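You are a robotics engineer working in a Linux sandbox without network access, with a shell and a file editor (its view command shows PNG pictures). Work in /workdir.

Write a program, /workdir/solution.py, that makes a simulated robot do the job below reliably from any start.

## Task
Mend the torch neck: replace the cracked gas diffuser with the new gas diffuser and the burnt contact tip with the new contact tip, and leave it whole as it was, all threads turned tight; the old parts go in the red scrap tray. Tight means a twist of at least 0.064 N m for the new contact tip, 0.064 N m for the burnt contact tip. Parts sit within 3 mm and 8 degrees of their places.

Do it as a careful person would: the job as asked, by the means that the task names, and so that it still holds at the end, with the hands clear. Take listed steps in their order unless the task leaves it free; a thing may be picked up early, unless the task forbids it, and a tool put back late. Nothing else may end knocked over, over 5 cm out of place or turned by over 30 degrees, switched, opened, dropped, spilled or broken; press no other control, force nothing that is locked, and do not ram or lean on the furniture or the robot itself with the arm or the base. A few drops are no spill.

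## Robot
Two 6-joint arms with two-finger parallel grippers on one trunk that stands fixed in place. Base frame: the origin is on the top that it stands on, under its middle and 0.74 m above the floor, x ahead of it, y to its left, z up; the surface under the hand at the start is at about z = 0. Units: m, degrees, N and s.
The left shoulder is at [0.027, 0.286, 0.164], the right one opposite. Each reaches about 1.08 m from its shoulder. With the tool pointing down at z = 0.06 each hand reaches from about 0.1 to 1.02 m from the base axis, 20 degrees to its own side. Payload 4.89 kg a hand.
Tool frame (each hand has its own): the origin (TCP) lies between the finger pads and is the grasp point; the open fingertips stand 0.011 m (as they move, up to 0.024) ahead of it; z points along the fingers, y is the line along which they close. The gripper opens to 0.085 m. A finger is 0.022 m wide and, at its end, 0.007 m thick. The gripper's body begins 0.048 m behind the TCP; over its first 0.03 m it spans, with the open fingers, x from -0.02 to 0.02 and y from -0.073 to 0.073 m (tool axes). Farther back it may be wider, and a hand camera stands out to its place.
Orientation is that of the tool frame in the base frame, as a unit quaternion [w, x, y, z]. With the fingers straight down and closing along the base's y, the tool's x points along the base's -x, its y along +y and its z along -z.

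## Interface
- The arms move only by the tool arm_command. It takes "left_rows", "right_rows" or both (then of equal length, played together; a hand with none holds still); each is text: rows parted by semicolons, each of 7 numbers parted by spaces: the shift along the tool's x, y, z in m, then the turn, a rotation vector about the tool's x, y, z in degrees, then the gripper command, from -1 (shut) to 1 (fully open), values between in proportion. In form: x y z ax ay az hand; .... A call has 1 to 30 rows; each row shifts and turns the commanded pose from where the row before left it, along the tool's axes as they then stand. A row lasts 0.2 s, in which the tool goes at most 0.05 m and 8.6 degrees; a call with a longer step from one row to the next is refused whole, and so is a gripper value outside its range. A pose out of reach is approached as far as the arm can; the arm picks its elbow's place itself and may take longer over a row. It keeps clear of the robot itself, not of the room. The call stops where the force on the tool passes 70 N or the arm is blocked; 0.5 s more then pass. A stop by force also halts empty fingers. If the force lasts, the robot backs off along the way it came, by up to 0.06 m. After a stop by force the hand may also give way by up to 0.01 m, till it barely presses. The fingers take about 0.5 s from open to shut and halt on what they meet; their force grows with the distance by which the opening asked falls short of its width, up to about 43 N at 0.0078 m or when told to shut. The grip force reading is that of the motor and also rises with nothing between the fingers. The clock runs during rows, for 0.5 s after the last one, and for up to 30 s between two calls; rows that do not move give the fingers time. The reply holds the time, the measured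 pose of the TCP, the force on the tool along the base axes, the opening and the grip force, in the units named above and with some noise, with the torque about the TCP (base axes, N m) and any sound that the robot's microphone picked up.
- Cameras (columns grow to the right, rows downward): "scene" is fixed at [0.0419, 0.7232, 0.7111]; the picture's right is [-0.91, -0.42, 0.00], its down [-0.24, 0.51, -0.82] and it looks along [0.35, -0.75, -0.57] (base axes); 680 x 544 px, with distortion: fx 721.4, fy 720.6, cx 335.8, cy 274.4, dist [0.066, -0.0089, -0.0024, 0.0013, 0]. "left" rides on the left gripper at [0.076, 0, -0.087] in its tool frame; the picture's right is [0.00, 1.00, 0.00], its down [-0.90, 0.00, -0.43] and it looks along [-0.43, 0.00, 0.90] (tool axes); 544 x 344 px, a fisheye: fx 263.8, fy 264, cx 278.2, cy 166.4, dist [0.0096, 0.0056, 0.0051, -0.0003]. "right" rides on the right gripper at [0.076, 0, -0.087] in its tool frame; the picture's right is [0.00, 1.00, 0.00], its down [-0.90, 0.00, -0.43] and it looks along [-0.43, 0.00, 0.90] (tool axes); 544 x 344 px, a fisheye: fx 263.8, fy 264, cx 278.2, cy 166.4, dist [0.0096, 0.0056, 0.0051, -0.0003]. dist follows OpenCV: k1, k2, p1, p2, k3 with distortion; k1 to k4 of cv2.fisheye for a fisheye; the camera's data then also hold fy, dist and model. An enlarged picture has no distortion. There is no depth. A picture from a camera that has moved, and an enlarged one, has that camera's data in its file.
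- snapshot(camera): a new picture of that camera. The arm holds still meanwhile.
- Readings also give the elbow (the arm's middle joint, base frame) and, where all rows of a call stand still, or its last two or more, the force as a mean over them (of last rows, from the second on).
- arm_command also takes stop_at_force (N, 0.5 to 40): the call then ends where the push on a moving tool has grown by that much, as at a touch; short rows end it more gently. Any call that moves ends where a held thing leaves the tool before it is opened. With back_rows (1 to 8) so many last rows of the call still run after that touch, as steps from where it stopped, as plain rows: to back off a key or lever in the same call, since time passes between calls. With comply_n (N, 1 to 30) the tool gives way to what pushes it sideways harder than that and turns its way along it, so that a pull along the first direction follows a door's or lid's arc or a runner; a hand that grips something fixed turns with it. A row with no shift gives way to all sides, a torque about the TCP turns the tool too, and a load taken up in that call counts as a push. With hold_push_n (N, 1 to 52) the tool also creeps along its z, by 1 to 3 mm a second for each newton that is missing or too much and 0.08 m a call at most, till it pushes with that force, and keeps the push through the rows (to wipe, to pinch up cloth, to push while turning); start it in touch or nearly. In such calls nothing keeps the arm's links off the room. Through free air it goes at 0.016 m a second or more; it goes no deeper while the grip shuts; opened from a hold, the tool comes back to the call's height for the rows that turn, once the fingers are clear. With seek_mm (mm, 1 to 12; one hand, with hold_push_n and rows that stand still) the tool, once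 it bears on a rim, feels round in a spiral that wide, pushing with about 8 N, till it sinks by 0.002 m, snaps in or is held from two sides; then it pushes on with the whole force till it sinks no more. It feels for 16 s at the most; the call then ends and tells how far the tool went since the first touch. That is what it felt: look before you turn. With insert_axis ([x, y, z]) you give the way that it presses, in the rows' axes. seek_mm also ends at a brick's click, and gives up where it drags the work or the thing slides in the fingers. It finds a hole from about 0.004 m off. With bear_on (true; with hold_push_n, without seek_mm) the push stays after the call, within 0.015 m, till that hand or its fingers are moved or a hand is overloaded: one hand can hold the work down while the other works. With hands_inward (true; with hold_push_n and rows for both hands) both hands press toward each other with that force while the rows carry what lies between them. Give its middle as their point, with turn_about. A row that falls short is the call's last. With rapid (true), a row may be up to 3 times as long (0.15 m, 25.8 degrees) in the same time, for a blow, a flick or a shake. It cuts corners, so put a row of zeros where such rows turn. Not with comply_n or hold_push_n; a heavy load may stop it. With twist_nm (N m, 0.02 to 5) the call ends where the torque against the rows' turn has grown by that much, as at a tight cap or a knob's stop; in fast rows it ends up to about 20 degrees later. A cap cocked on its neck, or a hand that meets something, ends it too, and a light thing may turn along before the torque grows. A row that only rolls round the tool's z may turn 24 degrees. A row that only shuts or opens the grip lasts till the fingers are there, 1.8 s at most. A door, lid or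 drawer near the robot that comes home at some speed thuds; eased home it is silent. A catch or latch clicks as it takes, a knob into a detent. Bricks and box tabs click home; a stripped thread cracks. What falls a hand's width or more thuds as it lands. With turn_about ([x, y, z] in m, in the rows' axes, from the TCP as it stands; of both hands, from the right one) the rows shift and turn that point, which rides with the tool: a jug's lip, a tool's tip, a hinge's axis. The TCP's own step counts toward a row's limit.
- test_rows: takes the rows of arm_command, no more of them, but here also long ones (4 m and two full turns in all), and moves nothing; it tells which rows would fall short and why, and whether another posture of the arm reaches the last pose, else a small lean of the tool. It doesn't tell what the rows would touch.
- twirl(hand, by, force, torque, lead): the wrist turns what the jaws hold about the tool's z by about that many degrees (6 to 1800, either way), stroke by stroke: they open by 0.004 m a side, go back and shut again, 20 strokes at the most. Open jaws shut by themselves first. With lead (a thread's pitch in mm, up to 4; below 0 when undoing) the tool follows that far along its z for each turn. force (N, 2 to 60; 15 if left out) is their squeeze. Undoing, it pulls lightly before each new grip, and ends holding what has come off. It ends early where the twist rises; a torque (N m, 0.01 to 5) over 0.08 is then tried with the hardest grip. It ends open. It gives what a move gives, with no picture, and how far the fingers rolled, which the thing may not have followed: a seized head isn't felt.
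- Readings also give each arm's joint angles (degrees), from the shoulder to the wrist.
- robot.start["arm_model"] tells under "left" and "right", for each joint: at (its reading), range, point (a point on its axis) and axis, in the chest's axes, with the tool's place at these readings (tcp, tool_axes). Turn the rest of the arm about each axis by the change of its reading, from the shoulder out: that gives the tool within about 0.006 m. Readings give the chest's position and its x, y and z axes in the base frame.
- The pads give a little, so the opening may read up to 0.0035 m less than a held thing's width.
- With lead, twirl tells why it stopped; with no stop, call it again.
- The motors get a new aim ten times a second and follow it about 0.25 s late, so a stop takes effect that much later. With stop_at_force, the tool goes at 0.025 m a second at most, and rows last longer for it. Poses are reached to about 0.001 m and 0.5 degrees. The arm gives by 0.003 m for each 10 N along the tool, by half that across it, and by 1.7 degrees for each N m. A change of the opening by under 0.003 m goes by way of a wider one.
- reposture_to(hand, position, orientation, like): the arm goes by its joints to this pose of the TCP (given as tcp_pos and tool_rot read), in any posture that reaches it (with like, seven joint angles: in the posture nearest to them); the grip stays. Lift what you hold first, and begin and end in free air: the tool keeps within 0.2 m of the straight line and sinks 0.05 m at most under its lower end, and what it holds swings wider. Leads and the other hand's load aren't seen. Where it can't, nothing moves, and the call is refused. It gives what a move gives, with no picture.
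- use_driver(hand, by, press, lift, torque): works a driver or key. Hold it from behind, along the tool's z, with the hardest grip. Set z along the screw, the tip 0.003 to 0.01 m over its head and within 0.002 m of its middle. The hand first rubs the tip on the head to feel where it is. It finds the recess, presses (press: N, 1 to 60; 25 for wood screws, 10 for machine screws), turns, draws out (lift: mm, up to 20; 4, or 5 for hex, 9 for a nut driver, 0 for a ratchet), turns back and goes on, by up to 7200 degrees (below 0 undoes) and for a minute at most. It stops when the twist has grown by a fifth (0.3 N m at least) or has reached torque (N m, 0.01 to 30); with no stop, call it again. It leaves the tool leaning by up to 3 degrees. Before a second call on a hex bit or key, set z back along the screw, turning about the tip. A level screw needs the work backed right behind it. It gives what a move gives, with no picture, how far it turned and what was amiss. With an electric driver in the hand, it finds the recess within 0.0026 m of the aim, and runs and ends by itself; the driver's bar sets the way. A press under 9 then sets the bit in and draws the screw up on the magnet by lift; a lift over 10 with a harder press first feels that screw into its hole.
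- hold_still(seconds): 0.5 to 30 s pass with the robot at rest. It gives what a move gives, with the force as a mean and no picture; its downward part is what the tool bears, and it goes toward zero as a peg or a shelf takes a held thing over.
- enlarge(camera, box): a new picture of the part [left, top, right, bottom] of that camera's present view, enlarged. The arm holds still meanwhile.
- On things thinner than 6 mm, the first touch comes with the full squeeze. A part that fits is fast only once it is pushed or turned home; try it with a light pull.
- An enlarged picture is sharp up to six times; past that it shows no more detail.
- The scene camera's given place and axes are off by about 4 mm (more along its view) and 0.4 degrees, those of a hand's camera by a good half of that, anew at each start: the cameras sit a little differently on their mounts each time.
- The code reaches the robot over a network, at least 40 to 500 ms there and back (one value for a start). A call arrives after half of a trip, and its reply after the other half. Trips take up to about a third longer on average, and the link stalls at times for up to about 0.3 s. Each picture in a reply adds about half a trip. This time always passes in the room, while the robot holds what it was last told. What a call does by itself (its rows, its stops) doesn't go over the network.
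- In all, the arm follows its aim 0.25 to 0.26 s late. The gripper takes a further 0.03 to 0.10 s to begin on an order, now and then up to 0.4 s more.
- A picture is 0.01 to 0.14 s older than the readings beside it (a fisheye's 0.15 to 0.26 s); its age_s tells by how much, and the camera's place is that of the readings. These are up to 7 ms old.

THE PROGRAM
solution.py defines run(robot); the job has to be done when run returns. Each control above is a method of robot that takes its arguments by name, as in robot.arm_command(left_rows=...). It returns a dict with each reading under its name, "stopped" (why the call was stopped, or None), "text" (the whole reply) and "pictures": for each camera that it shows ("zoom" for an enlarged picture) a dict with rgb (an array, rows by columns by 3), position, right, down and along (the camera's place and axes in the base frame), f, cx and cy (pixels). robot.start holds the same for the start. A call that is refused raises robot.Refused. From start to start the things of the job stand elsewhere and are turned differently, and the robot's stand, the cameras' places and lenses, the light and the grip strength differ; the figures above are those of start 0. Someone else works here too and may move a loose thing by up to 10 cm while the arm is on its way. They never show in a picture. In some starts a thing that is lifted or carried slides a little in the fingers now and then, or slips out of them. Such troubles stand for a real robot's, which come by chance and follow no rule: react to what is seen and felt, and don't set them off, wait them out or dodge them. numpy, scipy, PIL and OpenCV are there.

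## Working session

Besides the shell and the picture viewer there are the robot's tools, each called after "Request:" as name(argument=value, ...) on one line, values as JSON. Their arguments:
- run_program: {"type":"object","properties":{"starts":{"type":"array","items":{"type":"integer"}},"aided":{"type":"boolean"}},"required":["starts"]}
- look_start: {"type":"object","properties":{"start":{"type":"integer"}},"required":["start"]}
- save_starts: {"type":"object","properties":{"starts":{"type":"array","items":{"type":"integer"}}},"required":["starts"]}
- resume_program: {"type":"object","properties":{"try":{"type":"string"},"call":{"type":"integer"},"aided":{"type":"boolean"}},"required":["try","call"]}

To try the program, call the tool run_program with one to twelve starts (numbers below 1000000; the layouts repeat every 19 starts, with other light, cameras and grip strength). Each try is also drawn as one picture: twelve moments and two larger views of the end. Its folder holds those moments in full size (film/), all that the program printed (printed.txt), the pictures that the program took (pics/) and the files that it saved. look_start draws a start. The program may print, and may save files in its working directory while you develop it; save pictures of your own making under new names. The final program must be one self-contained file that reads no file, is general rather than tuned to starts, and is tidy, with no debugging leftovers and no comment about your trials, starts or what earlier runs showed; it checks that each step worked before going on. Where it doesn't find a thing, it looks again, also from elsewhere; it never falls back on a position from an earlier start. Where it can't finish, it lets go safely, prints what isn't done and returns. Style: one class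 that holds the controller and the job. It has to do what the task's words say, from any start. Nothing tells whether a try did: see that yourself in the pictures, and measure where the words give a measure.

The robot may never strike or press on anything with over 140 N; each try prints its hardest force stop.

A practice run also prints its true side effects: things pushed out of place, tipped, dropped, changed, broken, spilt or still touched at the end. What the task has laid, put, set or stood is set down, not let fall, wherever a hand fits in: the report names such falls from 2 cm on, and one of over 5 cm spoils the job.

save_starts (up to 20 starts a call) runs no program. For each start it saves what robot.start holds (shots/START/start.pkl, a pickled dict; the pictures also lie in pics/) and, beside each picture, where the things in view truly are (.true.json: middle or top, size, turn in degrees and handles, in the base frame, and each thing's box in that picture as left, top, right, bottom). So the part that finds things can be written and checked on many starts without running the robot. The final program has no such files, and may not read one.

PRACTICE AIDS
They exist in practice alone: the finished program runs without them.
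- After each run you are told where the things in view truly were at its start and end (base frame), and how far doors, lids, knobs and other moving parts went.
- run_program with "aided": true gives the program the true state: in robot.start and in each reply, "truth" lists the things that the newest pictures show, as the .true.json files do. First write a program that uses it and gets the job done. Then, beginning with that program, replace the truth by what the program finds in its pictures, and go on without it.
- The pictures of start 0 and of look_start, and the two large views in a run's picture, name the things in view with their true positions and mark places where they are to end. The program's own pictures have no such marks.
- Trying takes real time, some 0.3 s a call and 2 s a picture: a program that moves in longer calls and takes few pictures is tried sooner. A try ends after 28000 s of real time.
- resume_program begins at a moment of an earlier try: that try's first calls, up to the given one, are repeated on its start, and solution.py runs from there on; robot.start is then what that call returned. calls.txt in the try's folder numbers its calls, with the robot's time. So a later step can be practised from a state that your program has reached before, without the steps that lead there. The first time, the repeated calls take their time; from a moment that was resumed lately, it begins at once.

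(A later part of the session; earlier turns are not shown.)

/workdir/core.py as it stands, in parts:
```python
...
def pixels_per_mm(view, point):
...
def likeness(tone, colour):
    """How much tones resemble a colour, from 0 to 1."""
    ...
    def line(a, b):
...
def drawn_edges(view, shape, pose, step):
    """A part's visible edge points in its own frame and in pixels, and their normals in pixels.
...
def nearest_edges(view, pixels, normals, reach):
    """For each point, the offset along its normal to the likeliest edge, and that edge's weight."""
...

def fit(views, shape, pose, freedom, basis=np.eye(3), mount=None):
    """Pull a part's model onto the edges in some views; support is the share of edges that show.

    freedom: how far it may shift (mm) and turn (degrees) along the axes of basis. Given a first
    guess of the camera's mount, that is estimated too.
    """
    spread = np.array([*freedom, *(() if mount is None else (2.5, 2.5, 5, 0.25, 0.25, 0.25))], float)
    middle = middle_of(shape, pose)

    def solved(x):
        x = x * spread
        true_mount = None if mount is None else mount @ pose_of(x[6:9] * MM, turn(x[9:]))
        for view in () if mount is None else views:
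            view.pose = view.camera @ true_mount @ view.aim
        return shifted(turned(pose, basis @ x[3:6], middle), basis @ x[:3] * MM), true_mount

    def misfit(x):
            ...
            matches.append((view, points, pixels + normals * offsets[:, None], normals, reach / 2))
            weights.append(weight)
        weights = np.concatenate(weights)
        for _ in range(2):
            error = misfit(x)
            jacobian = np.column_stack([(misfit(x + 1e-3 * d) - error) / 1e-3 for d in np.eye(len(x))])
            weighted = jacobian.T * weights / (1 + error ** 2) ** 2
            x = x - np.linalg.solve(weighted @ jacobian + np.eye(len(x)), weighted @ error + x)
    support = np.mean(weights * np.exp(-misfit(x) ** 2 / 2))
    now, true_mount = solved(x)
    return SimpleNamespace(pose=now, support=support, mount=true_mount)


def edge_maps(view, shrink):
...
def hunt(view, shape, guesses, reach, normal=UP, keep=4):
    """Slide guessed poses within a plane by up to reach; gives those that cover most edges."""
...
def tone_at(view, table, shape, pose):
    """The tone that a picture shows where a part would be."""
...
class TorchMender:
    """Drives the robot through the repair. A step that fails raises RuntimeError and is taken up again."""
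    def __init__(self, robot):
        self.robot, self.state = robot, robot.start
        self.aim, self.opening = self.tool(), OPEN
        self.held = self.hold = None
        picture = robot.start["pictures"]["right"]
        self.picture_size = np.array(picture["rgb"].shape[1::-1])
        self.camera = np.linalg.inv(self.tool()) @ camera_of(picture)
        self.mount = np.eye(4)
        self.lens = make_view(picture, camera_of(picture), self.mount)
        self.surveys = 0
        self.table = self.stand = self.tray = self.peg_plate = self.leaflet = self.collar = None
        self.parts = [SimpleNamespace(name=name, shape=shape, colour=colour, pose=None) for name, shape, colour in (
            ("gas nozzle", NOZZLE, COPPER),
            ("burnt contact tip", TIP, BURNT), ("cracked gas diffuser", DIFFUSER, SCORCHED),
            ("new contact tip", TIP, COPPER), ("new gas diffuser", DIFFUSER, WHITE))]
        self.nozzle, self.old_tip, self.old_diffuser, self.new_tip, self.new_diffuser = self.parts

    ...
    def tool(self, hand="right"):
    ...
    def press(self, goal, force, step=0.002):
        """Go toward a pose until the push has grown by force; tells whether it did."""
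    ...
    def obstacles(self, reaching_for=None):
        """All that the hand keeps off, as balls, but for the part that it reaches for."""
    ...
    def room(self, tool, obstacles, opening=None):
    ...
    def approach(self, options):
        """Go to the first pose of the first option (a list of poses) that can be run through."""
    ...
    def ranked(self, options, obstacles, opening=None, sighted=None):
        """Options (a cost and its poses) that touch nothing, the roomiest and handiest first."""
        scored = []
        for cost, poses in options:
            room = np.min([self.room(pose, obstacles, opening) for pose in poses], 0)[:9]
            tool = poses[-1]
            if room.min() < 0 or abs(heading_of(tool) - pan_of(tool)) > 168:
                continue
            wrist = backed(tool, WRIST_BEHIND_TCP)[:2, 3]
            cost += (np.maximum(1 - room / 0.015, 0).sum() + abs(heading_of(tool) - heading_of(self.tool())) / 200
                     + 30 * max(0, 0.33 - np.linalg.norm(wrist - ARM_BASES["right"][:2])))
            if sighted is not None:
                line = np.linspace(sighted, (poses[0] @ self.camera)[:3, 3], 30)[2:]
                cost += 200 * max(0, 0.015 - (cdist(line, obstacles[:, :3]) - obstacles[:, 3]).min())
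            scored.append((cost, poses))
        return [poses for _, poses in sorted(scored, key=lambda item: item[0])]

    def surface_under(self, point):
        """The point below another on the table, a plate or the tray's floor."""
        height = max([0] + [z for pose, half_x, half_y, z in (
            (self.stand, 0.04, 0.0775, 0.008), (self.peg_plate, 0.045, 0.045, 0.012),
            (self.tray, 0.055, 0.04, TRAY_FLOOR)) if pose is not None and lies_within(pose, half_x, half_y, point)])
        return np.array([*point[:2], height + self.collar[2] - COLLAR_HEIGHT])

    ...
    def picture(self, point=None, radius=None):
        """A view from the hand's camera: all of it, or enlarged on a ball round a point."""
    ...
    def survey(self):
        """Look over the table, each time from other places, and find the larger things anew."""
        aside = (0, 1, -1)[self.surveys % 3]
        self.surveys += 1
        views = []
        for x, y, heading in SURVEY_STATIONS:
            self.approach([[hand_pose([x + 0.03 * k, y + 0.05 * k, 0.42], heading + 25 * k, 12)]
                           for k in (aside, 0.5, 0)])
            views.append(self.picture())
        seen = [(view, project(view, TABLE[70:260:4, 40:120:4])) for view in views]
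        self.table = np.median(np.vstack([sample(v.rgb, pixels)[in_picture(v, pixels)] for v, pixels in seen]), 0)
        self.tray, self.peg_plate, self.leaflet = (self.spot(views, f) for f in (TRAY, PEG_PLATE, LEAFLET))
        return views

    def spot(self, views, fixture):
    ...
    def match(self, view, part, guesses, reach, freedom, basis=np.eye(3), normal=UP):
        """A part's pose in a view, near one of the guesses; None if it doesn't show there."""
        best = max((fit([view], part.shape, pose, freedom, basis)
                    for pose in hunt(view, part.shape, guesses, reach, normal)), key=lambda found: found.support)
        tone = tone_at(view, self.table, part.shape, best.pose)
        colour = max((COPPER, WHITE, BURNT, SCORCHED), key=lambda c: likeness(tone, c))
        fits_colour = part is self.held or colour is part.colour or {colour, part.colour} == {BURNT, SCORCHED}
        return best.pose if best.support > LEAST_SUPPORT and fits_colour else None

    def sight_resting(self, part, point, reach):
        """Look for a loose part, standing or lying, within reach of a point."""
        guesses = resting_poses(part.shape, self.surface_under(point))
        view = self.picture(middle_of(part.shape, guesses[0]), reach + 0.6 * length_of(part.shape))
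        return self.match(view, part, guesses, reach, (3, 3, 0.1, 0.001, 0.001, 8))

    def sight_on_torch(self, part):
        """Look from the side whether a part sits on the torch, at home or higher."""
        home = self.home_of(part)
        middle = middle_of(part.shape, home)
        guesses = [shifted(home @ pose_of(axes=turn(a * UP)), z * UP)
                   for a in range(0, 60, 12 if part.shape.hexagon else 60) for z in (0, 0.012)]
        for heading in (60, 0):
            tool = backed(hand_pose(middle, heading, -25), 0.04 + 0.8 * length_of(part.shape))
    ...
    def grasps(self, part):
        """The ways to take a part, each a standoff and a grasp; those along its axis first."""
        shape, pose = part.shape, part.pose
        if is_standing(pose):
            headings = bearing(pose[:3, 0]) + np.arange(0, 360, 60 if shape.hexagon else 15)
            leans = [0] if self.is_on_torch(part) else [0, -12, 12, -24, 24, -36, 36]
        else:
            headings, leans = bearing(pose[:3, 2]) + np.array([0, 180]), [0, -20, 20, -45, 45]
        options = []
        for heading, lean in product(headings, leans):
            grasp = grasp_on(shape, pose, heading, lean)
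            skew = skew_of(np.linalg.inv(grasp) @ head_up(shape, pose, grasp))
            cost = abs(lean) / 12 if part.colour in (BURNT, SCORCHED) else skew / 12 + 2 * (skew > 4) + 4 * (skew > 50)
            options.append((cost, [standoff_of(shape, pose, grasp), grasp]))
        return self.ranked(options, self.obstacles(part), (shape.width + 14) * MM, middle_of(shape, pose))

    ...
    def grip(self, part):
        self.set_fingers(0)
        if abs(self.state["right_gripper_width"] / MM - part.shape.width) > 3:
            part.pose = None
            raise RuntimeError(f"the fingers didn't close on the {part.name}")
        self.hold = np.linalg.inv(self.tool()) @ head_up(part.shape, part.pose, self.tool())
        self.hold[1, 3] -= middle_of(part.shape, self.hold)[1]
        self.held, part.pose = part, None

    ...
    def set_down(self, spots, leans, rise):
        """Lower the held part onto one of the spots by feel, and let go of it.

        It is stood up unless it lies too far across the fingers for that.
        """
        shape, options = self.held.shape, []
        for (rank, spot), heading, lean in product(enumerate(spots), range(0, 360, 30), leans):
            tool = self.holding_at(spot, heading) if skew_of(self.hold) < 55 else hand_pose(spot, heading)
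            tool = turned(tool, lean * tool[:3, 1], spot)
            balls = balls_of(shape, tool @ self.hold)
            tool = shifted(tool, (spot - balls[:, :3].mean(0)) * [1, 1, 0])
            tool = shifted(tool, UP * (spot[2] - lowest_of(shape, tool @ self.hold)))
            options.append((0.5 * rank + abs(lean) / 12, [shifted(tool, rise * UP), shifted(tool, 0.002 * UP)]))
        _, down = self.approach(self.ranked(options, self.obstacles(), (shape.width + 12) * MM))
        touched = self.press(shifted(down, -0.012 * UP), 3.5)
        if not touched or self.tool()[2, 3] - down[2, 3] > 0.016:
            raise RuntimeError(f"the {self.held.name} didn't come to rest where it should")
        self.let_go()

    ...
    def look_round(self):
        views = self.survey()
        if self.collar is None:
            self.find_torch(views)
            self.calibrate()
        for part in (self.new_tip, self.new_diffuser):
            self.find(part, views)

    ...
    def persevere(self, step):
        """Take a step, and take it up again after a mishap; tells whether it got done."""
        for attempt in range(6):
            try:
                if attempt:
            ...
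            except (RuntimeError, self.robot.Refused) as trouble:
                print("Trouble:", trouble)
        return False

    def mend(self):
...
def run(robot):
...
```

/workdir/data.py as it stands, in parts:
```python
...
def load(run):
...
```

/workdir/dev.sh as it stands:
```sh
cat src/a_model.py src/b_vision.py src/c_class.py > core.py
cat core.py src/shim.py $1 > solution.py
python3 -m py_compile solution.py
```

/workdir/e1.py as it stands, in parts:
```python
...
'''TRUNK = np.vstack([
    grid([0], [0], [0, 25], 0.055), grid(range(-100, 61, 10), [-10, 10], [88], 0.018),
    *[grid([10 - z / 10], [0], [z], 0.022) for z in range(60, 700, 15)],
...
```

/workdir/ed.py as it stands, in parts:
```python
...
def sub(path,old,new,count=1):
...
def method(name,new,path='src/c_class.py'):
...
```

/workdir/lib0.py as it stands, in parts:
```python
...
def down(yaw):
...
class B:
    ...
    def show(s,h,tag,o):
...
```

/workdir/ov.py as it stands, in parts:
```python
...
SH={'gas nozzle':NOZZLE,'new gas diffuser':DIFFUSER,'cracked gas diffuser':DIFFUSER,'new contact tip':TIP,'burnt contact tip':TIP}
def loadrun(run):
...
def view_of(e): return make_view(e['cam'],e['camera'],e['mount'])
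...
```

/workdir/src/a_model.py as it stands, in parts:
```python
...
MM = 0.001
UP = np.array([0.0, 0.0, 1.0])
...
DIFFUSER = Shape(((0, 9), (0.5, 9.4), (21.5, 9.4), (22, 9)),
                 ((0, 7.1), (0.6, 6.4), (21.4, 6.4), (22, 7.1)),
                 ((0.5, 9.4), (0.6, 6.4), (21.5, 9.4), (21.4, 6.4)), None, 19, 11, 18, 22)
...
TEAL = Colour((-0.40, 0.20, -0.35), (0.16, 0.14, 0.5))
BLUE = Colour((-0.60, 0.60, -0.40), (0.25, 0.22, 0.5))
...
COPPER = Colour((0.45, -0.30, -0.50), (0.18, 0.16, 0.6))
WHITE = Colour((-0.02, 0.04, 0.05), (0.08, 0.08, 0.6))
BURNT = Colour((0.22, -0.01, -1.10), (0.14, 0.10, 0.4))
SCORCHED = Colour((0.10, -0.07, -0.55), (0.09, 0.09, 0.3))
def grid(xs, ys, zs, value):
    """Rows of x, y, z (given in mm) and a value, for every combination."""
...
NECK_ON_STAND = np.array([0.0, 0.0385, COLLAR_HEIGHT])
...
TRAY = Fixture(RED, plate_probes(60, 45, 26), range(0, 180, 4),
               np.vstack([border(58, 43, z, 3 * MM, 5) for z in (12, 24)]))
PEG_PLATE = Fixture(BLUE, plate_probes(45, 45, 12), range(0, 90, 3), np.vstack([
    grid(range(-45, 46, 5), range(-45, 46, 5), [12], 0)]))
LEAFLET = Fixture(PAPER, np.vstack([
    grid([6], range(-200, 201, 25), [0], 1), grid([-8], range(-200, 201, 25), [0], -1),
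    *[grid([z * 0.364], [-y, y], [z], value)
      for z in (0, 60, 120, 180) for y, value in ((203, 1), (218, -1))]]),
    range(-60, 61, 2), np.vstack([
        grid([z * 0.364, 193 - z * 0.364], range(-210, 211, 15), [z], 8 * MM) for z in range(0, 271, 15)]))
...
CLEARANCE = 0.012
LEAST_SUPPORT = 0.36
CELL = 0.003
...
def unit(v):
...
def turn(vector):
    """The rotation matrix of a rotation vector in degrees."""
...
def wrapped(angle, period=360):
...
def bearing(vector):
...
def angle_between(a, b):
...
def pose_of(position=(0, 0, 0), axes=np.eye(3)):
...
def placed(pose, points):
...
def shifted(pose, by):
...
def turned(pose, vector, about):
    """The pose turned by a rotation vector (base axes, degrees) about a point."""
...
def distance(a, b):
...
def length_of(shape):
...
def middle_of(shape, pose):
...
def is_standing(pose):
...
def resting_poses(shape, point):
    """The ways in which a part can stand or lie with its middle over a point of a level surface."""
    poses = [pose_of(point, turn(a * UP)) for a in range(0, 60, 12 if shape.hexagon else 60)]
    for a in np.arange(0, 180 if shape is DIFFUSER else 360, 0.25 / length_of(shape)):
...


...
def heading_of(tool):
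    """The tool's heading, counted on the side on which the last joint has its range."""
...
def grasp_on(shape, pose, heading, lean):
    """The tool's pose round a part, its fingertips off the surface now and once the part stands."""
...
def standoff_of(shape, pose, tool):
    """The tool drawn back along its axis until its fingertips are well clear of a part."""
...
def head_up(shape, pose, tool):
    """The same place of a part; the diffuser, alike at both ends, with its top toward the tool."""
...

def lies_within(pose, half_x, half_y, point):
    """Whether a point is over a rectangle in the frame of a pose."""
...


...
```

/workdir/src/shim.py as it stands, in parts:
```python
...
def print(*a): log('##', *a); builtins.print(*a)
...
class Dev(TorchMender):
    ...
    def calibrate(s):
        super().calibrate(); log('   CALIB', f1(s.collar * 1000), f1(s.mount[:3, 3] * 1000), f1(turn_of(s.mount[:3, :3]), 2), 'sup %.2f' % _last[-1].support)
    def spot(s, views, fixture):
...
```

View /workdir/pics/a.png

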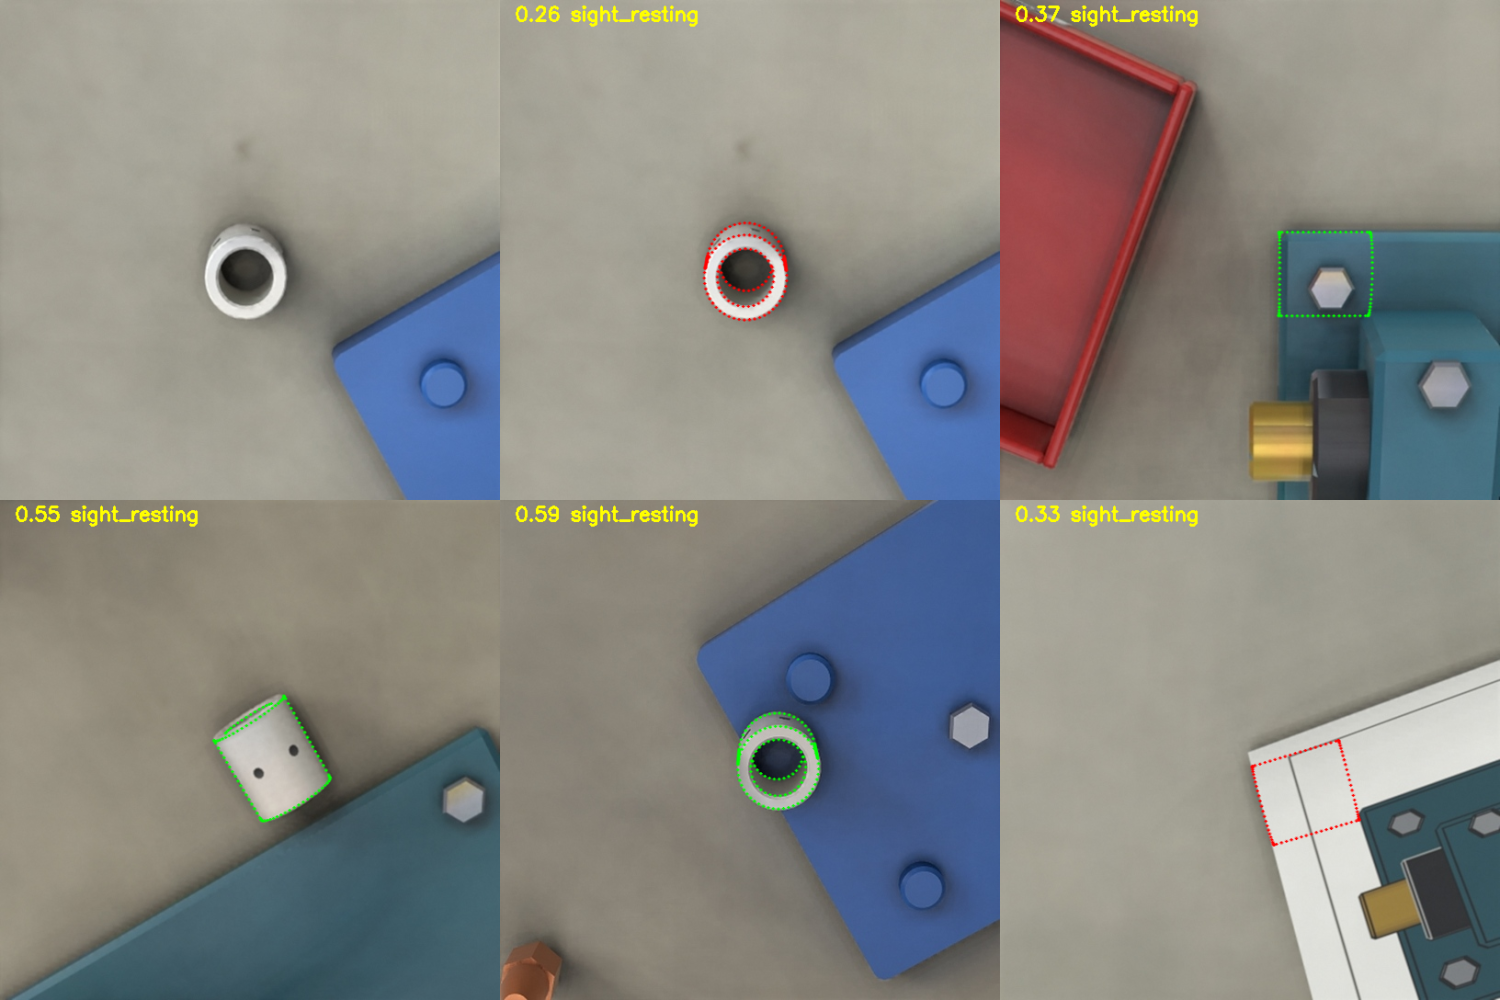

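```bash
cd /workdir && cat > ev1.py <<'E'
import glob,sys,pickle
from ov import *
from multiprocessing import Pool
COL={'gas nozzle':COPPER,'new gas diffuser':WHITE,'cracked gas diffuser':SCORCHED,'new contact tip':COPPER,'burnt contact tip':BURNT}
def sups(v,sh,pose):
    out=[]
    _,px,n=drawn_edges(v,sh,pose,0.7); ppm=pixels_per_mm(v,middle_of(sh,pose))
    for w,m,s in ((0.3,2,0.5),(0.5,2.5,0.6),(0.6,3,0.6),(0.8,3,0.6)):
        reach=max(w*ppm,m); o,wt=nearest_edges(v,px,n,reach); out.append(np.mean(wt*np.exp(-(o/(reach*s))**2/2)))
    return out
def one(run):
    rng=np.random.default_rng(0); R=[]
    try: L=loadrun(run)
    except Exception: return R
    for i,e in enumerate(L):
        if not e['fits']: continue
        v=view_of(e)
        for name,pose,sup,ok,guesses,a,k in e['fits']:
            t=e['T'].get(name); sh=SH[name]; kind=e['tag'].split('/')[-2]
            if kind=='sight_in_hand': v.gripper=e['tool']
            good=t is not None and 'centre' in t and np.linalg.norm((middle_of(sh,pose)-t['centre'])[:2])<0.005
            R.append((run,i,name,kind,good,sups(v,sh,pose),tone_at(v,e['table'],sh,pose),pose))
            if kind=='sight_resting' and 'find' in e['tag']:
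                for nm in ('new gas diffuser','new contact tip','gas nozzle'):
                  for _ in range(2):
                    p=middle_of(sh,pose)*[1,1,0]+np.r_[rng.uniform(-.04,.04,2),0]; s2=SH[nm]
                    b=max((fit([v],s2,q,(3,3,0.1,.001,.001,8)) for q in hunt(v,s2,resting_poses(s2,p),0.02)),key=lambda f:f.support)
                    m=middle_of(s2,b.pose)
                    near=any('centre' in t and SH.get(n) is s2 and np.linalg.norm((m-t['centre'])[:2])<0.005 for n,t in e['T'].items())
                    if not near: R.append((run,i,nm,'fake',False,sups(v,s2,b.pose),tone_at(v,e['table'],s2,b.pose),b.pose))
    return R
if __name__=='__main__':
    runs=sorted(glob.glob('runs/02[3-9]_*')+glob.glob('runs/03*'))
    R=sum(Pool(8).map(one,runs),[]); pickle.dump(R,open('ev1.pkl','wb'))
    np.set_printoptions(precision=2,suppress=True,linewidth=200)
    for name in SH:
        for kind in sorted({r[3] for r in R if r[2]==name}):
            for good in (True,False):
                S=np.array([r[5] for r in R if r[2]==name and r[3]==kind and r[4]==good]); T=np.array([r[6] for r in R if r[2]==name and r[3]==kind and r[4]==good])
                if len(S): print(name,kind,good,len(S),'min',S.min(0),'max',S.max(0),'tone',T.min(0),T.max(0))
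E
time python3 ev1.py; nproc
```

```text
gas nozzle calibrate True 59 min [0.46 0.54 0.55 0.57] max [0.78 0.81 0.81 0.83] tone [ 0.34 -0.29 -0.77] [ 0.45 -0.18 -0.05]
gas nozzle calibrate False 3 min [0.55 0.62 0.63 0.64] max [0.64 0.72 0.73 0.75] tone [ 0.37 -0.28 -0.74] [ 0.45 -0.22 -0.62]
gas nozzle fake False 52 min [0.04 0.06 0.07 0.08] max [0.31 0.34 0.35 0.37] tone [-0.45 -0.05 -0.72] [0.73 0.49 0.31]
gas nozzle find_torch True 17 min [0.35 0.45 0.51 0.51] max [0.71 0.75 0.76 0.76] tone [ 0.32 -0.2  -0.8 ] [ 0.38 -0.17 -0.47]
gas nozzle sight_in_hand True 17 min [0.63 0.68 0.7  0.7 ] max [0.76 0.78 0.79 0.79] tone [ 0.42 -0.29 -1.01] [ 0.46 -0.26 -0.54]
gas nozzle sight_on_torch True 6 min [0.66 0.73 0.75 0.76] max [0.75 0.79 0.8  0.81] tone [ 0.43 -0.29 -0.71] [ 0.46 -0.27 -0.38]
gas nozzle sight_resting True 6 min [0.59 0.63 0.64 0.64] max [0.66 0.69 0.71 0.71] tone [ 0.39 -0.26 -0.81] [ 0.41 -0.23 -0.56]
new gas diffuser fake False 50 min [0.   0.01 0.01 0.01] max [0.42 0.43 0.44 0.44] tone [-0.41 -0.57 -0.76] [0.16 0.19 0.34]
new gas diffuser sight_in_hand True 7 min [0.63 0.67 0.68 0.7 ] max [0.71 0.77 0.78 0.79] tone [-0.02 -0.08 -1.11] [-0.    0.05 -0.22]
new gas diffuser sight_on_torch True 6 min [0.58 0.71 0.74 0.77] max [0.63 0.76 0.78 0.8 ] tone [-0.03  0.04  0.11] [-0.02  0.06  0.43]
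new gas diffuser sight_resting True 18 min [0.55 0.64 0.67 0.7 ] max [0.77 0.83 0.84 0.85] tone [-0.04  0.01 -0.39] [-0.01  0.06  0.33]
new gas diffuser sight_resting False 4 min [0.18 0.24 0.26 0.29] max [0.37 0.39 0.4  0.41] tone [-0.36 -0.07 -0.5 ] [0.04 0.19 0.32]
cracked gas diffuser sight_in_hand True 1 min [0.73 0.76 0.76 0.77] max [0.73 0.76 0.76 0.77] tone [ 0.48 -0.02 -1.34] [ 0.48 -0.02 -1.34]
new contact tip fake False 39 min [0.05 0.06 0.06 0.07] max [0.4  0.43 0.44 0.45] tone [-0.19 -0.28 -1.29] [0.63 0.36 0.35]
new contact tip sight_in_hand True 7 min [0.53 0.65 0.68 0.71] max [0.73 0.77 0.78 0.78] tone [ 0.49 -0.46 -1.87] [ 0.58 -0.38 -1.21]
new contact tip sight_on_torch True 6 min [0.51 0.65 0.67 0.69] max [0.57 0.69 0.71 0.74] tone [ 0.46 -0.34 -0.64] [ 0.47 -0.32 -0.34]
new contact tip sight_resting True 18 min [0.54 0.6  0.62 0.63] max [0.72 0.78 0.79 0.8 ] tone [ 0.33 -0.42 -0.83] [ 0.49 -0.22 -0.31]
2
real	1m5.147s
user	2m2.973s
sys	0m1.529s
```

```bash
cd /workdir && python3 - <<'E'
import pickle,numpy as np
from ov import *
np.set_printoptions(precision=2,suppress=True,linewidth=200)
R=pickle.load(open('ev1.pkl','rb'))
for r in R:
    if r[2]=='new gas diffuser' and r[3]=='sight_resting': print(r[0][5:],r[1],r[4],np.array(r[5]),r[6])
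print()
for r in R:
    if r[3]=='fake' and r[5][2]>0.33: print(r[0][5:],r[1],r[2],np.array(r[5]),r[6],'standing' if is_standing(r[7]) else 'lying')
L=loadrun('runs/024_start197'); e=L[10]; v=view_of(e)
name,pose,sup,ok,g,a,k=e['fits'][0]
print(sup,[round(fit([v],DIFFUSER,p,a[1]).support,2) for p in hunt(v,DIFFUSER,g,a[0])], fit([v],DIFFUSER,pose,a[1]).support, a)
E
```

```text
023_start190 10 True [0.59 0.72 0.76 0.8 ] [-0.03  0.04  0.19]
023_start190 16 True [0.75 0.79 0.8  0.81] [-0.02  0.01 -0.2 ]
023_start191 10 True [0.56 0.7  0.75 0.79] [-0.01  0.04  0.17]
023_start191 16 True [0.77 0.81 0.82 0.82] [-0.01  0.01 -0.2 ]
023_start194 10 True [0.7  0.8  0.83 0.85] [-0.03  0.05  0.11]
024_start192 10 False [0.32 0.35 0.37 0.39] [-0.03  0.03  0.15]
024_start192 11 True [0.58 0.72 0.77 0.81] [-0.03  0.05  0.32]
024_start193 10 True [0.67 0.78 0.81 0.84] [-0.02  0.04  0.33]
024_start193 16 True [0.72 0.78 0.78 0.79] [-0.01  0.01 -0.07]
024_start194 10 True [0.69 0.79 0.82 0.85] [-0.03  0.04  0.13]
024_start194 16 True [0.66 0.76 0.77 0.79] [-0.04  0.02 -0.39]
024_start194 18 True [0.74 0.81 0.82 0.83] [-0.02  0.01 -0.15]
024_start195 10 True [0.59 0.7  0.74 0.78] [-0.02  0.04  0.28]
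024_start195 16 True [0.7  0.75 0.76 0.78] [-0.01  0.01 -0.3 ]
024_start197 10 True [0.58 0.72 0.76 0.8 ] [-0.02  0.04  0.33]
024_start197 11 False [0.18 0.24 0.26 0.29] [ 0.04 -0.07 -0.5 ]
024_start197 12 False [0.33 0.37 0.39 0.4 ] [-0.03  0.03  0.32]
024_start197 13 False [0.37 0.39 0.4  0.41] [-0.36  0.19 -0.47]
024_start198 10 True [0.59 0.73 0.77 0.81] [-0.02  0.05  0.17]
024_start200 10 True [0.55 0.64 0.67 0.7 ] [-0.03  0.04  0.19]
024_start204 10 True [0.6  0.73 0.77 0.81] [-0.02  0.06  0.27]
024_start204 16 True [0.77 0.83 0.84 0.85] [-0.02  0.04  0.09]

023_start191 10 new contact tip [0.26 0.31 0.34 0.37] [ 0.01 -0.06 -0.62] standing
023_start194 10 new contact tip [0.25 0.3  0.34 0.38] [-0.18  0.12 -1.29] standing
024_start192 10 new gas diffuser [0.26 0.34 0.37 0.39] [-0.03  0.04  0.21] lying
024_start192 11 new contact tip [0.28 0.33 0.36 0.39] [-0.01 -0.02 -0.94] standing
024_start192 11 new contact tip [0.26 0.34 0.37 0.4 ] [-0.01 -0.03 -0.97] standing
024_start193 10 new contact tip [0.25 0.31 0.34 0.37] [-0.01 -0.04 -0.82] standing
024_start194 10 new contact tip [0.25 0.32 0.36 0.4 ] [-0.18  0.1  -1.22] standing
024_start197 12 new gas diffuser [0.42 0.43 0.44 0.44] [-0.4   0.14 -0.74] lying
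024_start197 12 new contact tip [0.29 0.32 0.34 0.37] [-0.03  0.03  0.35] standing
024_start197 13 new gas diffuser [0.33 0.38 0.39 0.41] [ 0.16 -0.57 -0.31] lying
024_start197 13 new contact tip [0.4  0.43 0.44 0.45] [ 0.12 -0.28 -0.21] lying
024_start197 13 gas nozzle [0.31 0.34 0.35 0.36] [-0.45  0.18 -0.58] lying
024_start197 13 gas nozzle [0.29 0.33 0.35 0.37] [ 0.73  0.07 -0.55] lying
0.25656619535481434 [np.float64(0.24), np.float64(0.21), np.float64(0.24), np.float64(0.23)] 0.6725826823975781 (0.0188, (3, 3, 0.1, 0.001, 0.001, 8))
```

```bash
cd /workdir && cat > plan.py <<'E'
import re,pickle,sys
from ov import *
np.set_printoptions(precision=1,suppress=True,linewidth=200)
class Fake:
    class Refused(Exception): pass
    def __init__(s,lay): s.start=pickle.load(open(f'shots/{lay}/start.pkl','rb'))
    def test_rows(s,**k): return {'text':'every row is in reach'}
def build(run):
    lay=int(run.split('start')[1])%19; m=TorchMender(Fake(lay)); txt=open(run+'/out.txt').read()
    sc=re.findall(r'SCAN \(.*?\) \[(\S+) (\S+)\] (\S+) ',txt)[:4]
    P=[pose_of([float(x)/1e3,float(y)/1e3,0],turn(float(a)*UP)) for x,y,a in sc]
    m.tray,m.peg_plate,m.leaflet,m.stand=P
    m.collar=np.array(re.search(r'CALIB \[(.*?)\]',txt)[1].split(),float)/1e3
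    if np.linalg.norm(placed(m.stand,NECK_ON_STAND)-m.collar)>0.03: m.stand=m.stand@pose_of(axes=turn(180*UP))
    m.stand=shifted(m.stand,m.collar-placed(m.stand,NECK_ON_STAND))
    for e in loadrun(run):
        for f in e['fits']:
            for p in (m.new_tip,m.new_diffuser):
                if f[0]==p.name and f[3] and p.pose is None: p.pose=f[1]
    return m
if __name__=='__main__':
    m=build(sys.argv[1]); p=m.new_diffuser; ob=m.obstacles(p)
    print(p.pose)
    for h in bearing(p.pose[:3,2])+np.array([0,-12,12,180]):
        for l in (0,-10,10,-20,20):
            g=grasp_on(p.shape,p.pose,h,l); s=standoff_of(p.shape,p.pose,g)
            print(round(wrapped(h)),l,m.room(g,ob,0.033)*1e3,m.room(s,ob,0.033)*1e3)
E
python3 plan.py runs/024_start200
```

```text
[[ 0.   0.  -1.   0.2]
 [-0.5 -0.9 -0.   0. ]
 [-0.9  0.5  0.   0. ]
 [ 0.   0.   0.   1. ]]
-179 0 [  3.3   9.8  25.8  14.1  25.7  11.5 -29.4  30.1  54.9] [ 23.7  27.7  27.8  27.5  27.5  13.5 -29.1  44.6  57.3]
-179 -10 [  1.6   2.2  15.6  -0.1   1.  -20.9 -13.7  52.4  46.4] [ 15.4  18.9  12.9   1.8  -0.8 -19.5  -6.9  52.1  70.9]
-179 10 [  1.6   7.8  31.1  24.8  37.5  28.9 -23.7  11.3  21. ] [ 26.4  32.6  37.1  42.3  44.1  39.  -15.5  22.4  20.2]
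-179 -20 [  1.4   1.9   8.7  -3.7 -17.6 -46.    1.5  26.6  41.2] [ 12.   12.8   0.6 -13.5 -20.8 -22.4   9.1  25.7  64.8]
-179 20 [  1.4   7.2  35.6  35.6  26.3   8.3  -5.1  -3.5 -11.5] [ 23.7  29.4  39.8  27.1  26.3  21.7   4.8   2.5 -16.4]
169 0 [  3.3   5.6  27.7  25.7  24.9   8.9 -18.1  32.1  55. ] [ 21.9  24.3  31.2  24.9  24.9  10.9 -16.1  46.1  57.5]
169 -10 [ -0.2  -0.3  16.8   6.3  -0.9 -22.8 -12.5  50.5  47.3] [ 15.2  18.1  11.1  -0.1  -2.7 -19.1  -5.   50.2  71.7]
169 10 [  1.6   7.6  32.7  35.6  31.4  23.1 -15.9  18.6  18.8] [ 25.3  28.7  43.1  32.5  31.8  36.4 -15.9  28.8  18. ]
169 -20 [ -0.3  -0.7   8.4  -5.2 -19.4 -34.9   3.3  24.7  42.8] [ 12.7  12.2  -1.2 -14.9 -22.6 -21.6  11.   23.9  66.4]
169 20 [  1.4   7.2  35.6  25.9  14.4   4.3  -7.5  13.4 -15.1] [ 23.7  29.5  31.5  16.3  14.4  21.1   2.7  18.  -19.3]
-167 0 [  3.3   5.2  23.2   8.8  20.2  10.8 -27.2  33.3  55. ] [ 21.6  27.4  25.4  26.8  26.8  12.8 -25.2  47.1  57.5]
-167 -10 [ -0.9  -0.3  12.1   5.8   1.1 -20.9 -13.7  52.4  46.5] [ 18.1  19.7  12.8   1.8  -0.8 -19.5  -6.9  52.1  71. ]
-167 10 [  1.6   7.2  26.1  15.4  28.   32.2 -24.4  13.9  25.4] [ 25.   30.6  31.1  35.2  45.2  38.3 -15.6  23.8  25.1]
-167 -20 [ -0.6  -0.8   6.1  -4.  -17.6 -44.    1.5  26.6  41.3] [ 14.4  11.3   0.5 -13.5 -20.7 -22.3   9.1  25.7  65. ]
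-167 20 [ 1.4  7.2 29.9 24.3 31.  12.4 -5.8 -4.  -7.1] [ 23.7  29.5  37.8  32.   31.   23.7   4.3   1.  -10.7]
1 0 [ 3.3  9.8 25.8 14.1 25.7 11.5  1.1 -7.5 54.9] [23.7 27.7 27.8 27.5 27.5 13.5 25.8 -2.5 57.3]
1 -10 [  1.6   7.8  31.1  24.8  37.5  28.9 -11.   12.9  21. ] [26.4 32.6 37.1 42.3 44.1 39.   6.7 20.5 20.2]
1 10 [  1.6   2.2  15.6  -0.1   1.  -20.9  26.3 -20.4  46.4] [ 15.4  18.9  12.9   1.8  -0.8 -19.5  49.3 -11.9  70.9]
1 -20 [  1.4   7.2  35.6  35.6  26.3   8.3 -11.3  33.6 -11.5] [ 23.7  29.4  39.8  27.1  26.3  21.7 -10.5  43.7 -16.4]
1 20 [  1.4   1.9   8.7  -3.7 -17.6 -46.   33.8  -6.5  41.2] [ 12.   12.8   0.6 -13.5 -20.8 -22.4  33.7   3.7  64.8]
```

```bash
cd /workdir && cat > e2.py <<'E'
from ed import *
sub(A,'grid(range(-100, 61, 10), [-10, 10], [88], 0.018)','grid(range(-100, 61, 8), [-10, 0, 10], [88], 0.013)')
sub(A,'LEAST_SUPPORT = 0.36','LEAST_SUPPORT = 0.48')
sub(B,'''        return shifted(turned(pose, basis @ x[3:6], middle), basis @ x[:3] * MM), true_mount
''','''        spin = basis @ x[3:6]
        if not shape.hexagon:
            spin -= pose[:3, 2] * (pose[:3, 2] @ spin)
        return shifted(turned(pose, spin, middle), basis @ x[:3] * MM), true_mount
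''')
sub(B,'''    support = np.mean(weights * np.exp(-misfit(x) ** 2 / 2))
    now, true_mount = solved(x)
    return SimpleNamespace(pose=now, support=support, mount=true_mount)
''','''    now, true_mount = solved(x)
    support = np.mean([support_in(view, shape, now) for view in views])
    return SimpleNamespace(pose=now, support=support, mount=true_mount)
''')
sub(B,'''def fit(views, shape, pose, freedom, basis=np.eye(3), mount=None):
    """Pull a part's model onto the edges in some views; support is the share of edges that show.
''','''def support_in(view, shape, pose):
    """The share of a part's edges that a view shows."""
    reach = max(0.6 * pixels_per_mm(view, middle_of(shape, pose)), 3.0)
    offsets, weights = nearest_edges(view, *drawn_edges(view, shape, pose, 0.7)[1:], reach)
    return np.mean(weights * np.exp(-(offsets / (0.6 * reach)) ** 2 / 2))


def fit(views, shape, pose, freedom, basis=np.eye(3), mount=None):
    """Pull a part's model onto the edges in some views; gives its pose and its support.
''')
sub(C,'''        colour = max((COPPER, WHITE, BURNT, SCORCHED), key=lambda c: likeness(tone, c))
        fits_colour = part is self.held or colour is part.colour or {colour, part.colour} == {BURNT, SCORCHED}
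        return best.pose if best.support > LEAST_SUPPORT and fits_colour else None
''','''        rivals = [other.colour for other in self.parts if other.shape is part.shape] + [TEAL, BLUE]
        fits_colour = part is self.held or max(rivals, key=lambda colour: likeness(tone, colour)) is part.colour
        return best.pose if best.support > LEAST_SUPPORT and fits_colour else None
''')
method('sight_resting','''
    def sight_resting(self, part, point, reach):
        """Look for a loose part, standing or lying, within reach of a point."""
        shape, floor = part.shape, self.surface_under(point)
        view = self.picture(floor + UP * length_of(shape) / 2, reach + 0.6 * length_of(shape))
        near = [self.surface_under(floor + step) for step in reach * np.vstack([np.eye(3), -np.eye(3)])]
        for z in sorted({spot[2] for spot in near}, key=lambda z: abs(z - floor[2])):
            guesses = resting_poses(shape, [*floor[:2], z])
            pose = self.match(view, part, guesses, reach, (3, 3, 0.1, 0.001, 0.001, 8))
            if pose is not None and self.surface_under(middle_of(shape, pose))[2] == z:
                return pose
        return None
''')
sub(A,'''    poses = [pose_of(point, turn(a * UP)) for a''','''    point = np.asarray(point)
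    poses = [pose_of(point, turn(a * UP)) for a''')
sub(C,'''            headings, leans = bearing(pose[:3, 2]) + np.array([0, 180]), [0, -20, 20, -45, 45]
''','''            headings = bearing(pose[:3, 2]) + np.add.outer([0, 180], [0, -9, 9, -18, 18]).ravel()
            leans = [0, -7, 7, -14, 14, -22, 22, -33, 33, -45, 45]
''')
E
python3 e2.py && sh dev.sh && cat > p2.py <<'E'
from plan import *
m=build(sys.argv[1]); p=m.new_diffuser; ob=m.obstacles(p)
for h in bearing(p.pose[:3,2])+180+np.array([0,-9,-18,9]):
    for l in (0,-7,-14,-22,-33,7,45):
        g=grasp_on(p.shape,p.pose,h,l); s=standoff_of(p.shape,p.pose,g)
        print(round(wrapped(h)),l,np.minimum(m.room(g,ob,0.033),m.room(s,ob,0.033))*1e3)
E
python3 p2.py runs/024_start200
```

```text
1 0 [ 3.3  9.8 25.8 14.1 25.7 11.5  6.1 -7.5 54.9]
1 -7 [ 1.8  8.2 29.5 21.5 33.8 26.3 -4.4  6.6 30.6]
1 -14 [ 1.5  7.6 33.4 29.2 42.1 25.6 -6.2 21.3  7. ]
1 -22 [  1.4   7.1  34.9  29.1  27.7   9.2  -6.4  37.6 -24.6]
1 -33 [  1.3   6.2  30.3  15.6   6.5 -17.3 -24.1  59.3 -68.2]
1 7 [  1.8   2.4  16.3   1.4   6.5 -13.   23.9 -22.4  50.1]
1 45 [  1.2  -3.3 -18.2 -20.8 -24.7 -14.  -26.4  23.5  60.4]
-8 0 [ 3.3  7.  28.3 22.7 25.8  9.8 15.8 -9.2 55. ]
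-8 -7 [ 1.8  8.2 31.8 30.4 36.3 24.7 10.6  5.1 29.6]
-8 -14 [ 1.5  7.6 36.1 33.6 33.2 21.1  9.5 19.8  3.3]
-8 -22 [  1.4   7.1  34.9  20.5  19.2   5.2   4.8  35.9 -23.9]
-8 -33 [  1.3   6.2  29.6   7.6  -1.2  -7.6  -9.6  57.7 -58.5]
-8 7 [  1.   -0.   15.1   5.6   5.3 -14.2  27.6 -18.7  50.5]
-8 45 [  1.2  -1.7 -18.  -20.1 -23.8 -13.1 -20.7  23.7  65.8]
-17 0 [  3.3   2.9  26.8  22.4  22.4   6.4  28.2 -10.7  55.3]
-17 -7 [ 1.8  4.4 29.6 32.5 32.8 21.2 24.8  2.1 29.7]
-17 -14 [ 1.5  6.8 33.3 26.3 23.5 21.2 23.8 16.6  2.4]
-17 -22 [  1.4   7.1  31.3  13.6  10.7  10.7  20.   32.4 -28.3]
-17 -33 [  1.3   6.2  25.4   1.7  -8.2   7.   10.5  54.2 -67.2]
-17 7 [ -1.2  -0.1  12.8   3.3   2.9 -16.6  36.5 -13.2  51.3]
-17 45 [  1.2  -2.  -18.6 -21.3 -22.2 -11.5 -13.1  13.6  73.3]
10 0 [ 3.3  6.5 23.3  9.  20.8 11.3  5.2 -7.7 55. ]
10 -7 [ 1.8  7.7 25.8 14.5 26.9 26.1 -8.4  6.4 32.6]
10 -14 [  1.5   7.6  28.6  21.1  34.4  29.  -19.2  21.1  11.2]
10 -22 [  1.4   7.1  32.4  28.8  31.4  12.7 -24.7  37.3 -20.7]
10 -33 [  1.3   6.2  30.3  19.6  10.  -13.6 -28.8  59.  -51.4]
10 7 [  0.3  -0.   15.4   4.7   6.7 -12.8  25.4 -22.6  50.1]
10 45 [  1.2  -6.6 -19.2 -20.5 -24.8 -14.1 -26.4  24.   57.3]
```

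```bash
cd /workdir && cat > e3.py <<'E'
from ed import *
sub(A,'''    grid(range(-45, 46, 5), range(-45, 46, 5), [12], 0)]))''','''    grid(range(-45, 46, 5), range(-45, 46, 5), [12], 0),
    grid([-28, 28], [-28, 28], [12], 6.5 * MM), grid([0], [0], [11], 6 * MM)]))''')
sub(A,'''    point = np.asarray(point)
    poses = [pose_of(point''','''    poses = [pose_of(point''')
sub(A,'''def lies_within(''','''def clamped(shape, hold):
    """A part's pose in the tool's frame once the fingers have centred it and turned it into line."""
    axis, middle = hold[:3, 2], middle_of(shape, hold)
    in_line = unit(axis * [1, 0, 1])
    return shifted(turned(hold, unit(np.cross(axis, in_line)) * angle_between(axis, in_line), middle),
                   middle * [0, -1, 0])


def lies_within(''')
sub(C,'''        self.hold = np.linalg.inv(self.tool()) @ head_up(part.shape, part.pose, self.tool())
        self.hold[1, 3] -= middle_of(part.shape, self.hold)[1]
''','''        self.hold = clamped(part.shape, np.linalg.inv(self.tool()) @ head_up(part.shape, part.pose, self.tool()))
''')
method('sight_resting','''
    def sight_resting(self, part, point, reach):
        """Look for a loose part, standing or lying, within reach of a point."""
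        shape, floor = part.shape, self.surface_under(point)
        view = self.picture(floor + UP * length_of(shape) / 2, reach + 0.6 * length_of(shape))
        for _ in range(2):
            pose = self.match(view, part, resting_poses(shape, floor), reach, (3, 3, 0.1, 0.001, 0.001, 8))
            if pose is None:
                return None
            assumed, floor = floor, self.surface_under(middle_of(shape, pose))
            if floor[2] == assumed[2]:
                break
        printed = self.leaflet is not None and lies_within(self.leaflet @ pose_of([0.1, 0, 0]), 0.1, 0.21, floor)
        return None if printed else pose
''')
sub(C,'''(self.stand, 0.04, 0.0775, 0.008), (self.peg_plate, 0.045, 0.045, 0.012),''','''(self.stand, 0.043, 0.08, 0.008), (self.peg_plate, 0.049, 0.049, 0.012),''')
sub(C,'''            options.append((cost, [standoff_of(shape, pose, grasp), grasp]))''','''            options.append((cost + 6 * abs(grasp[:3, 1] @ pose[:3, 2]), [standoff_of(shape, pose, grasp), grasp]))''')
sub(C,'''            if sighted is not None:
''','''            cost += sum(distance(tool, other) < 0.025 and angle_between(tool[:3, 0], other[:3, 0]) < 20
                        for other in self.mishaps)
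            if sighted is not None:
''')
sub(C,'''        self.surveys = 0
''','''        self.surveys, self.mishaps = 0, []
''')
sub(C,'''                print("Trouble:", trouble)
''','''                print("Trouble:", trouble)
                self.mishaps.append(self.tool())
''')
sub(C,'''        _, down = self.approach(self.ranked(options, self.obstacles(), (shape.width + 12) * MM))
        touched = self.press(shifted(down, -0.012 * UP), 3.5)
        if not touched or self.tool()[2, 3] - down[2, 3] > 0.016:
''','''        options = self.ranked(options, self.obstacles(), (shape.width + 12) * MM)
        _, below = self.approach([over, shifted(down, -0.012 * UP)] for over, down in options)
        if not self.press(below, 3.5) or self.tool()[2, 3] - below[2, 3] > 0.028:
''')
sub(C,'''        self.tray, self.peg_plate, self.leaflet = (self.spot(views, f) for f in (TRAY, PEG_PLATE, LEAFLET))
        return views
''','''        self.take_stock(views)
        return views

    def take_stock(self, views):
        for view in views:
            view.pose = view.camera @ self.mount @ view.aim
        self.tray, self.peg_plate, self.leaflet = (self.spot(views, f) for f in (TRAY, PEG_PLATE, LEAFLET))
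''')
sub(C,'''            self.calibrate()
        for part''','''            self.calibrate()
            self.take_stock(views)
        for part''')
E
python3 e3.py && sh dev.sh && sed -i 's/\[:4\]$/[:7]; sc=sc[4:7]+sc[3:4] if len(sc)>6 and "NEWSCAN" in txt else sc[:4]/' plan.py && sed -i 's/super().calibrate(); log(/super().calibrate(); log("NEWSCAN"); log(/' src/shim.py && sh dev.sh && python3 - <<'E'
from plan import *
import time
for r in ('runs/024_start200','runs/024_start194'):
    m=build(r); t=time.time(); g=m.grasps(m.new_diffuser); print(len(g),time.time()-t,[(round(heading_of(p[1])),round(angle_between(-UP,p[1][:3,2]))) for p in g[:6]])
    g=m.grasps(m.new_tip); print(len(g),[(round(heading_of(p[1])),round(angle_between(-UP,p[1][:3,2]))) for p in g[:6]])
E
```

```text
4 0.932891845703125 [(-8, 14), (-8, 7), (-17, 14), (-17, 7)]
20 [(39, 0), (99, 0), (-21, 0), (159, 0), (219, 0), (39, 12)]
5 1.053044319152832 [(-55, 36), (-40, 36), (-70, 36), (-25, 36), (-85, 36)]
26 [(14, 0), (-46, 0), (74, 0), (134, 0), (194, 0), (14, 12)]
```

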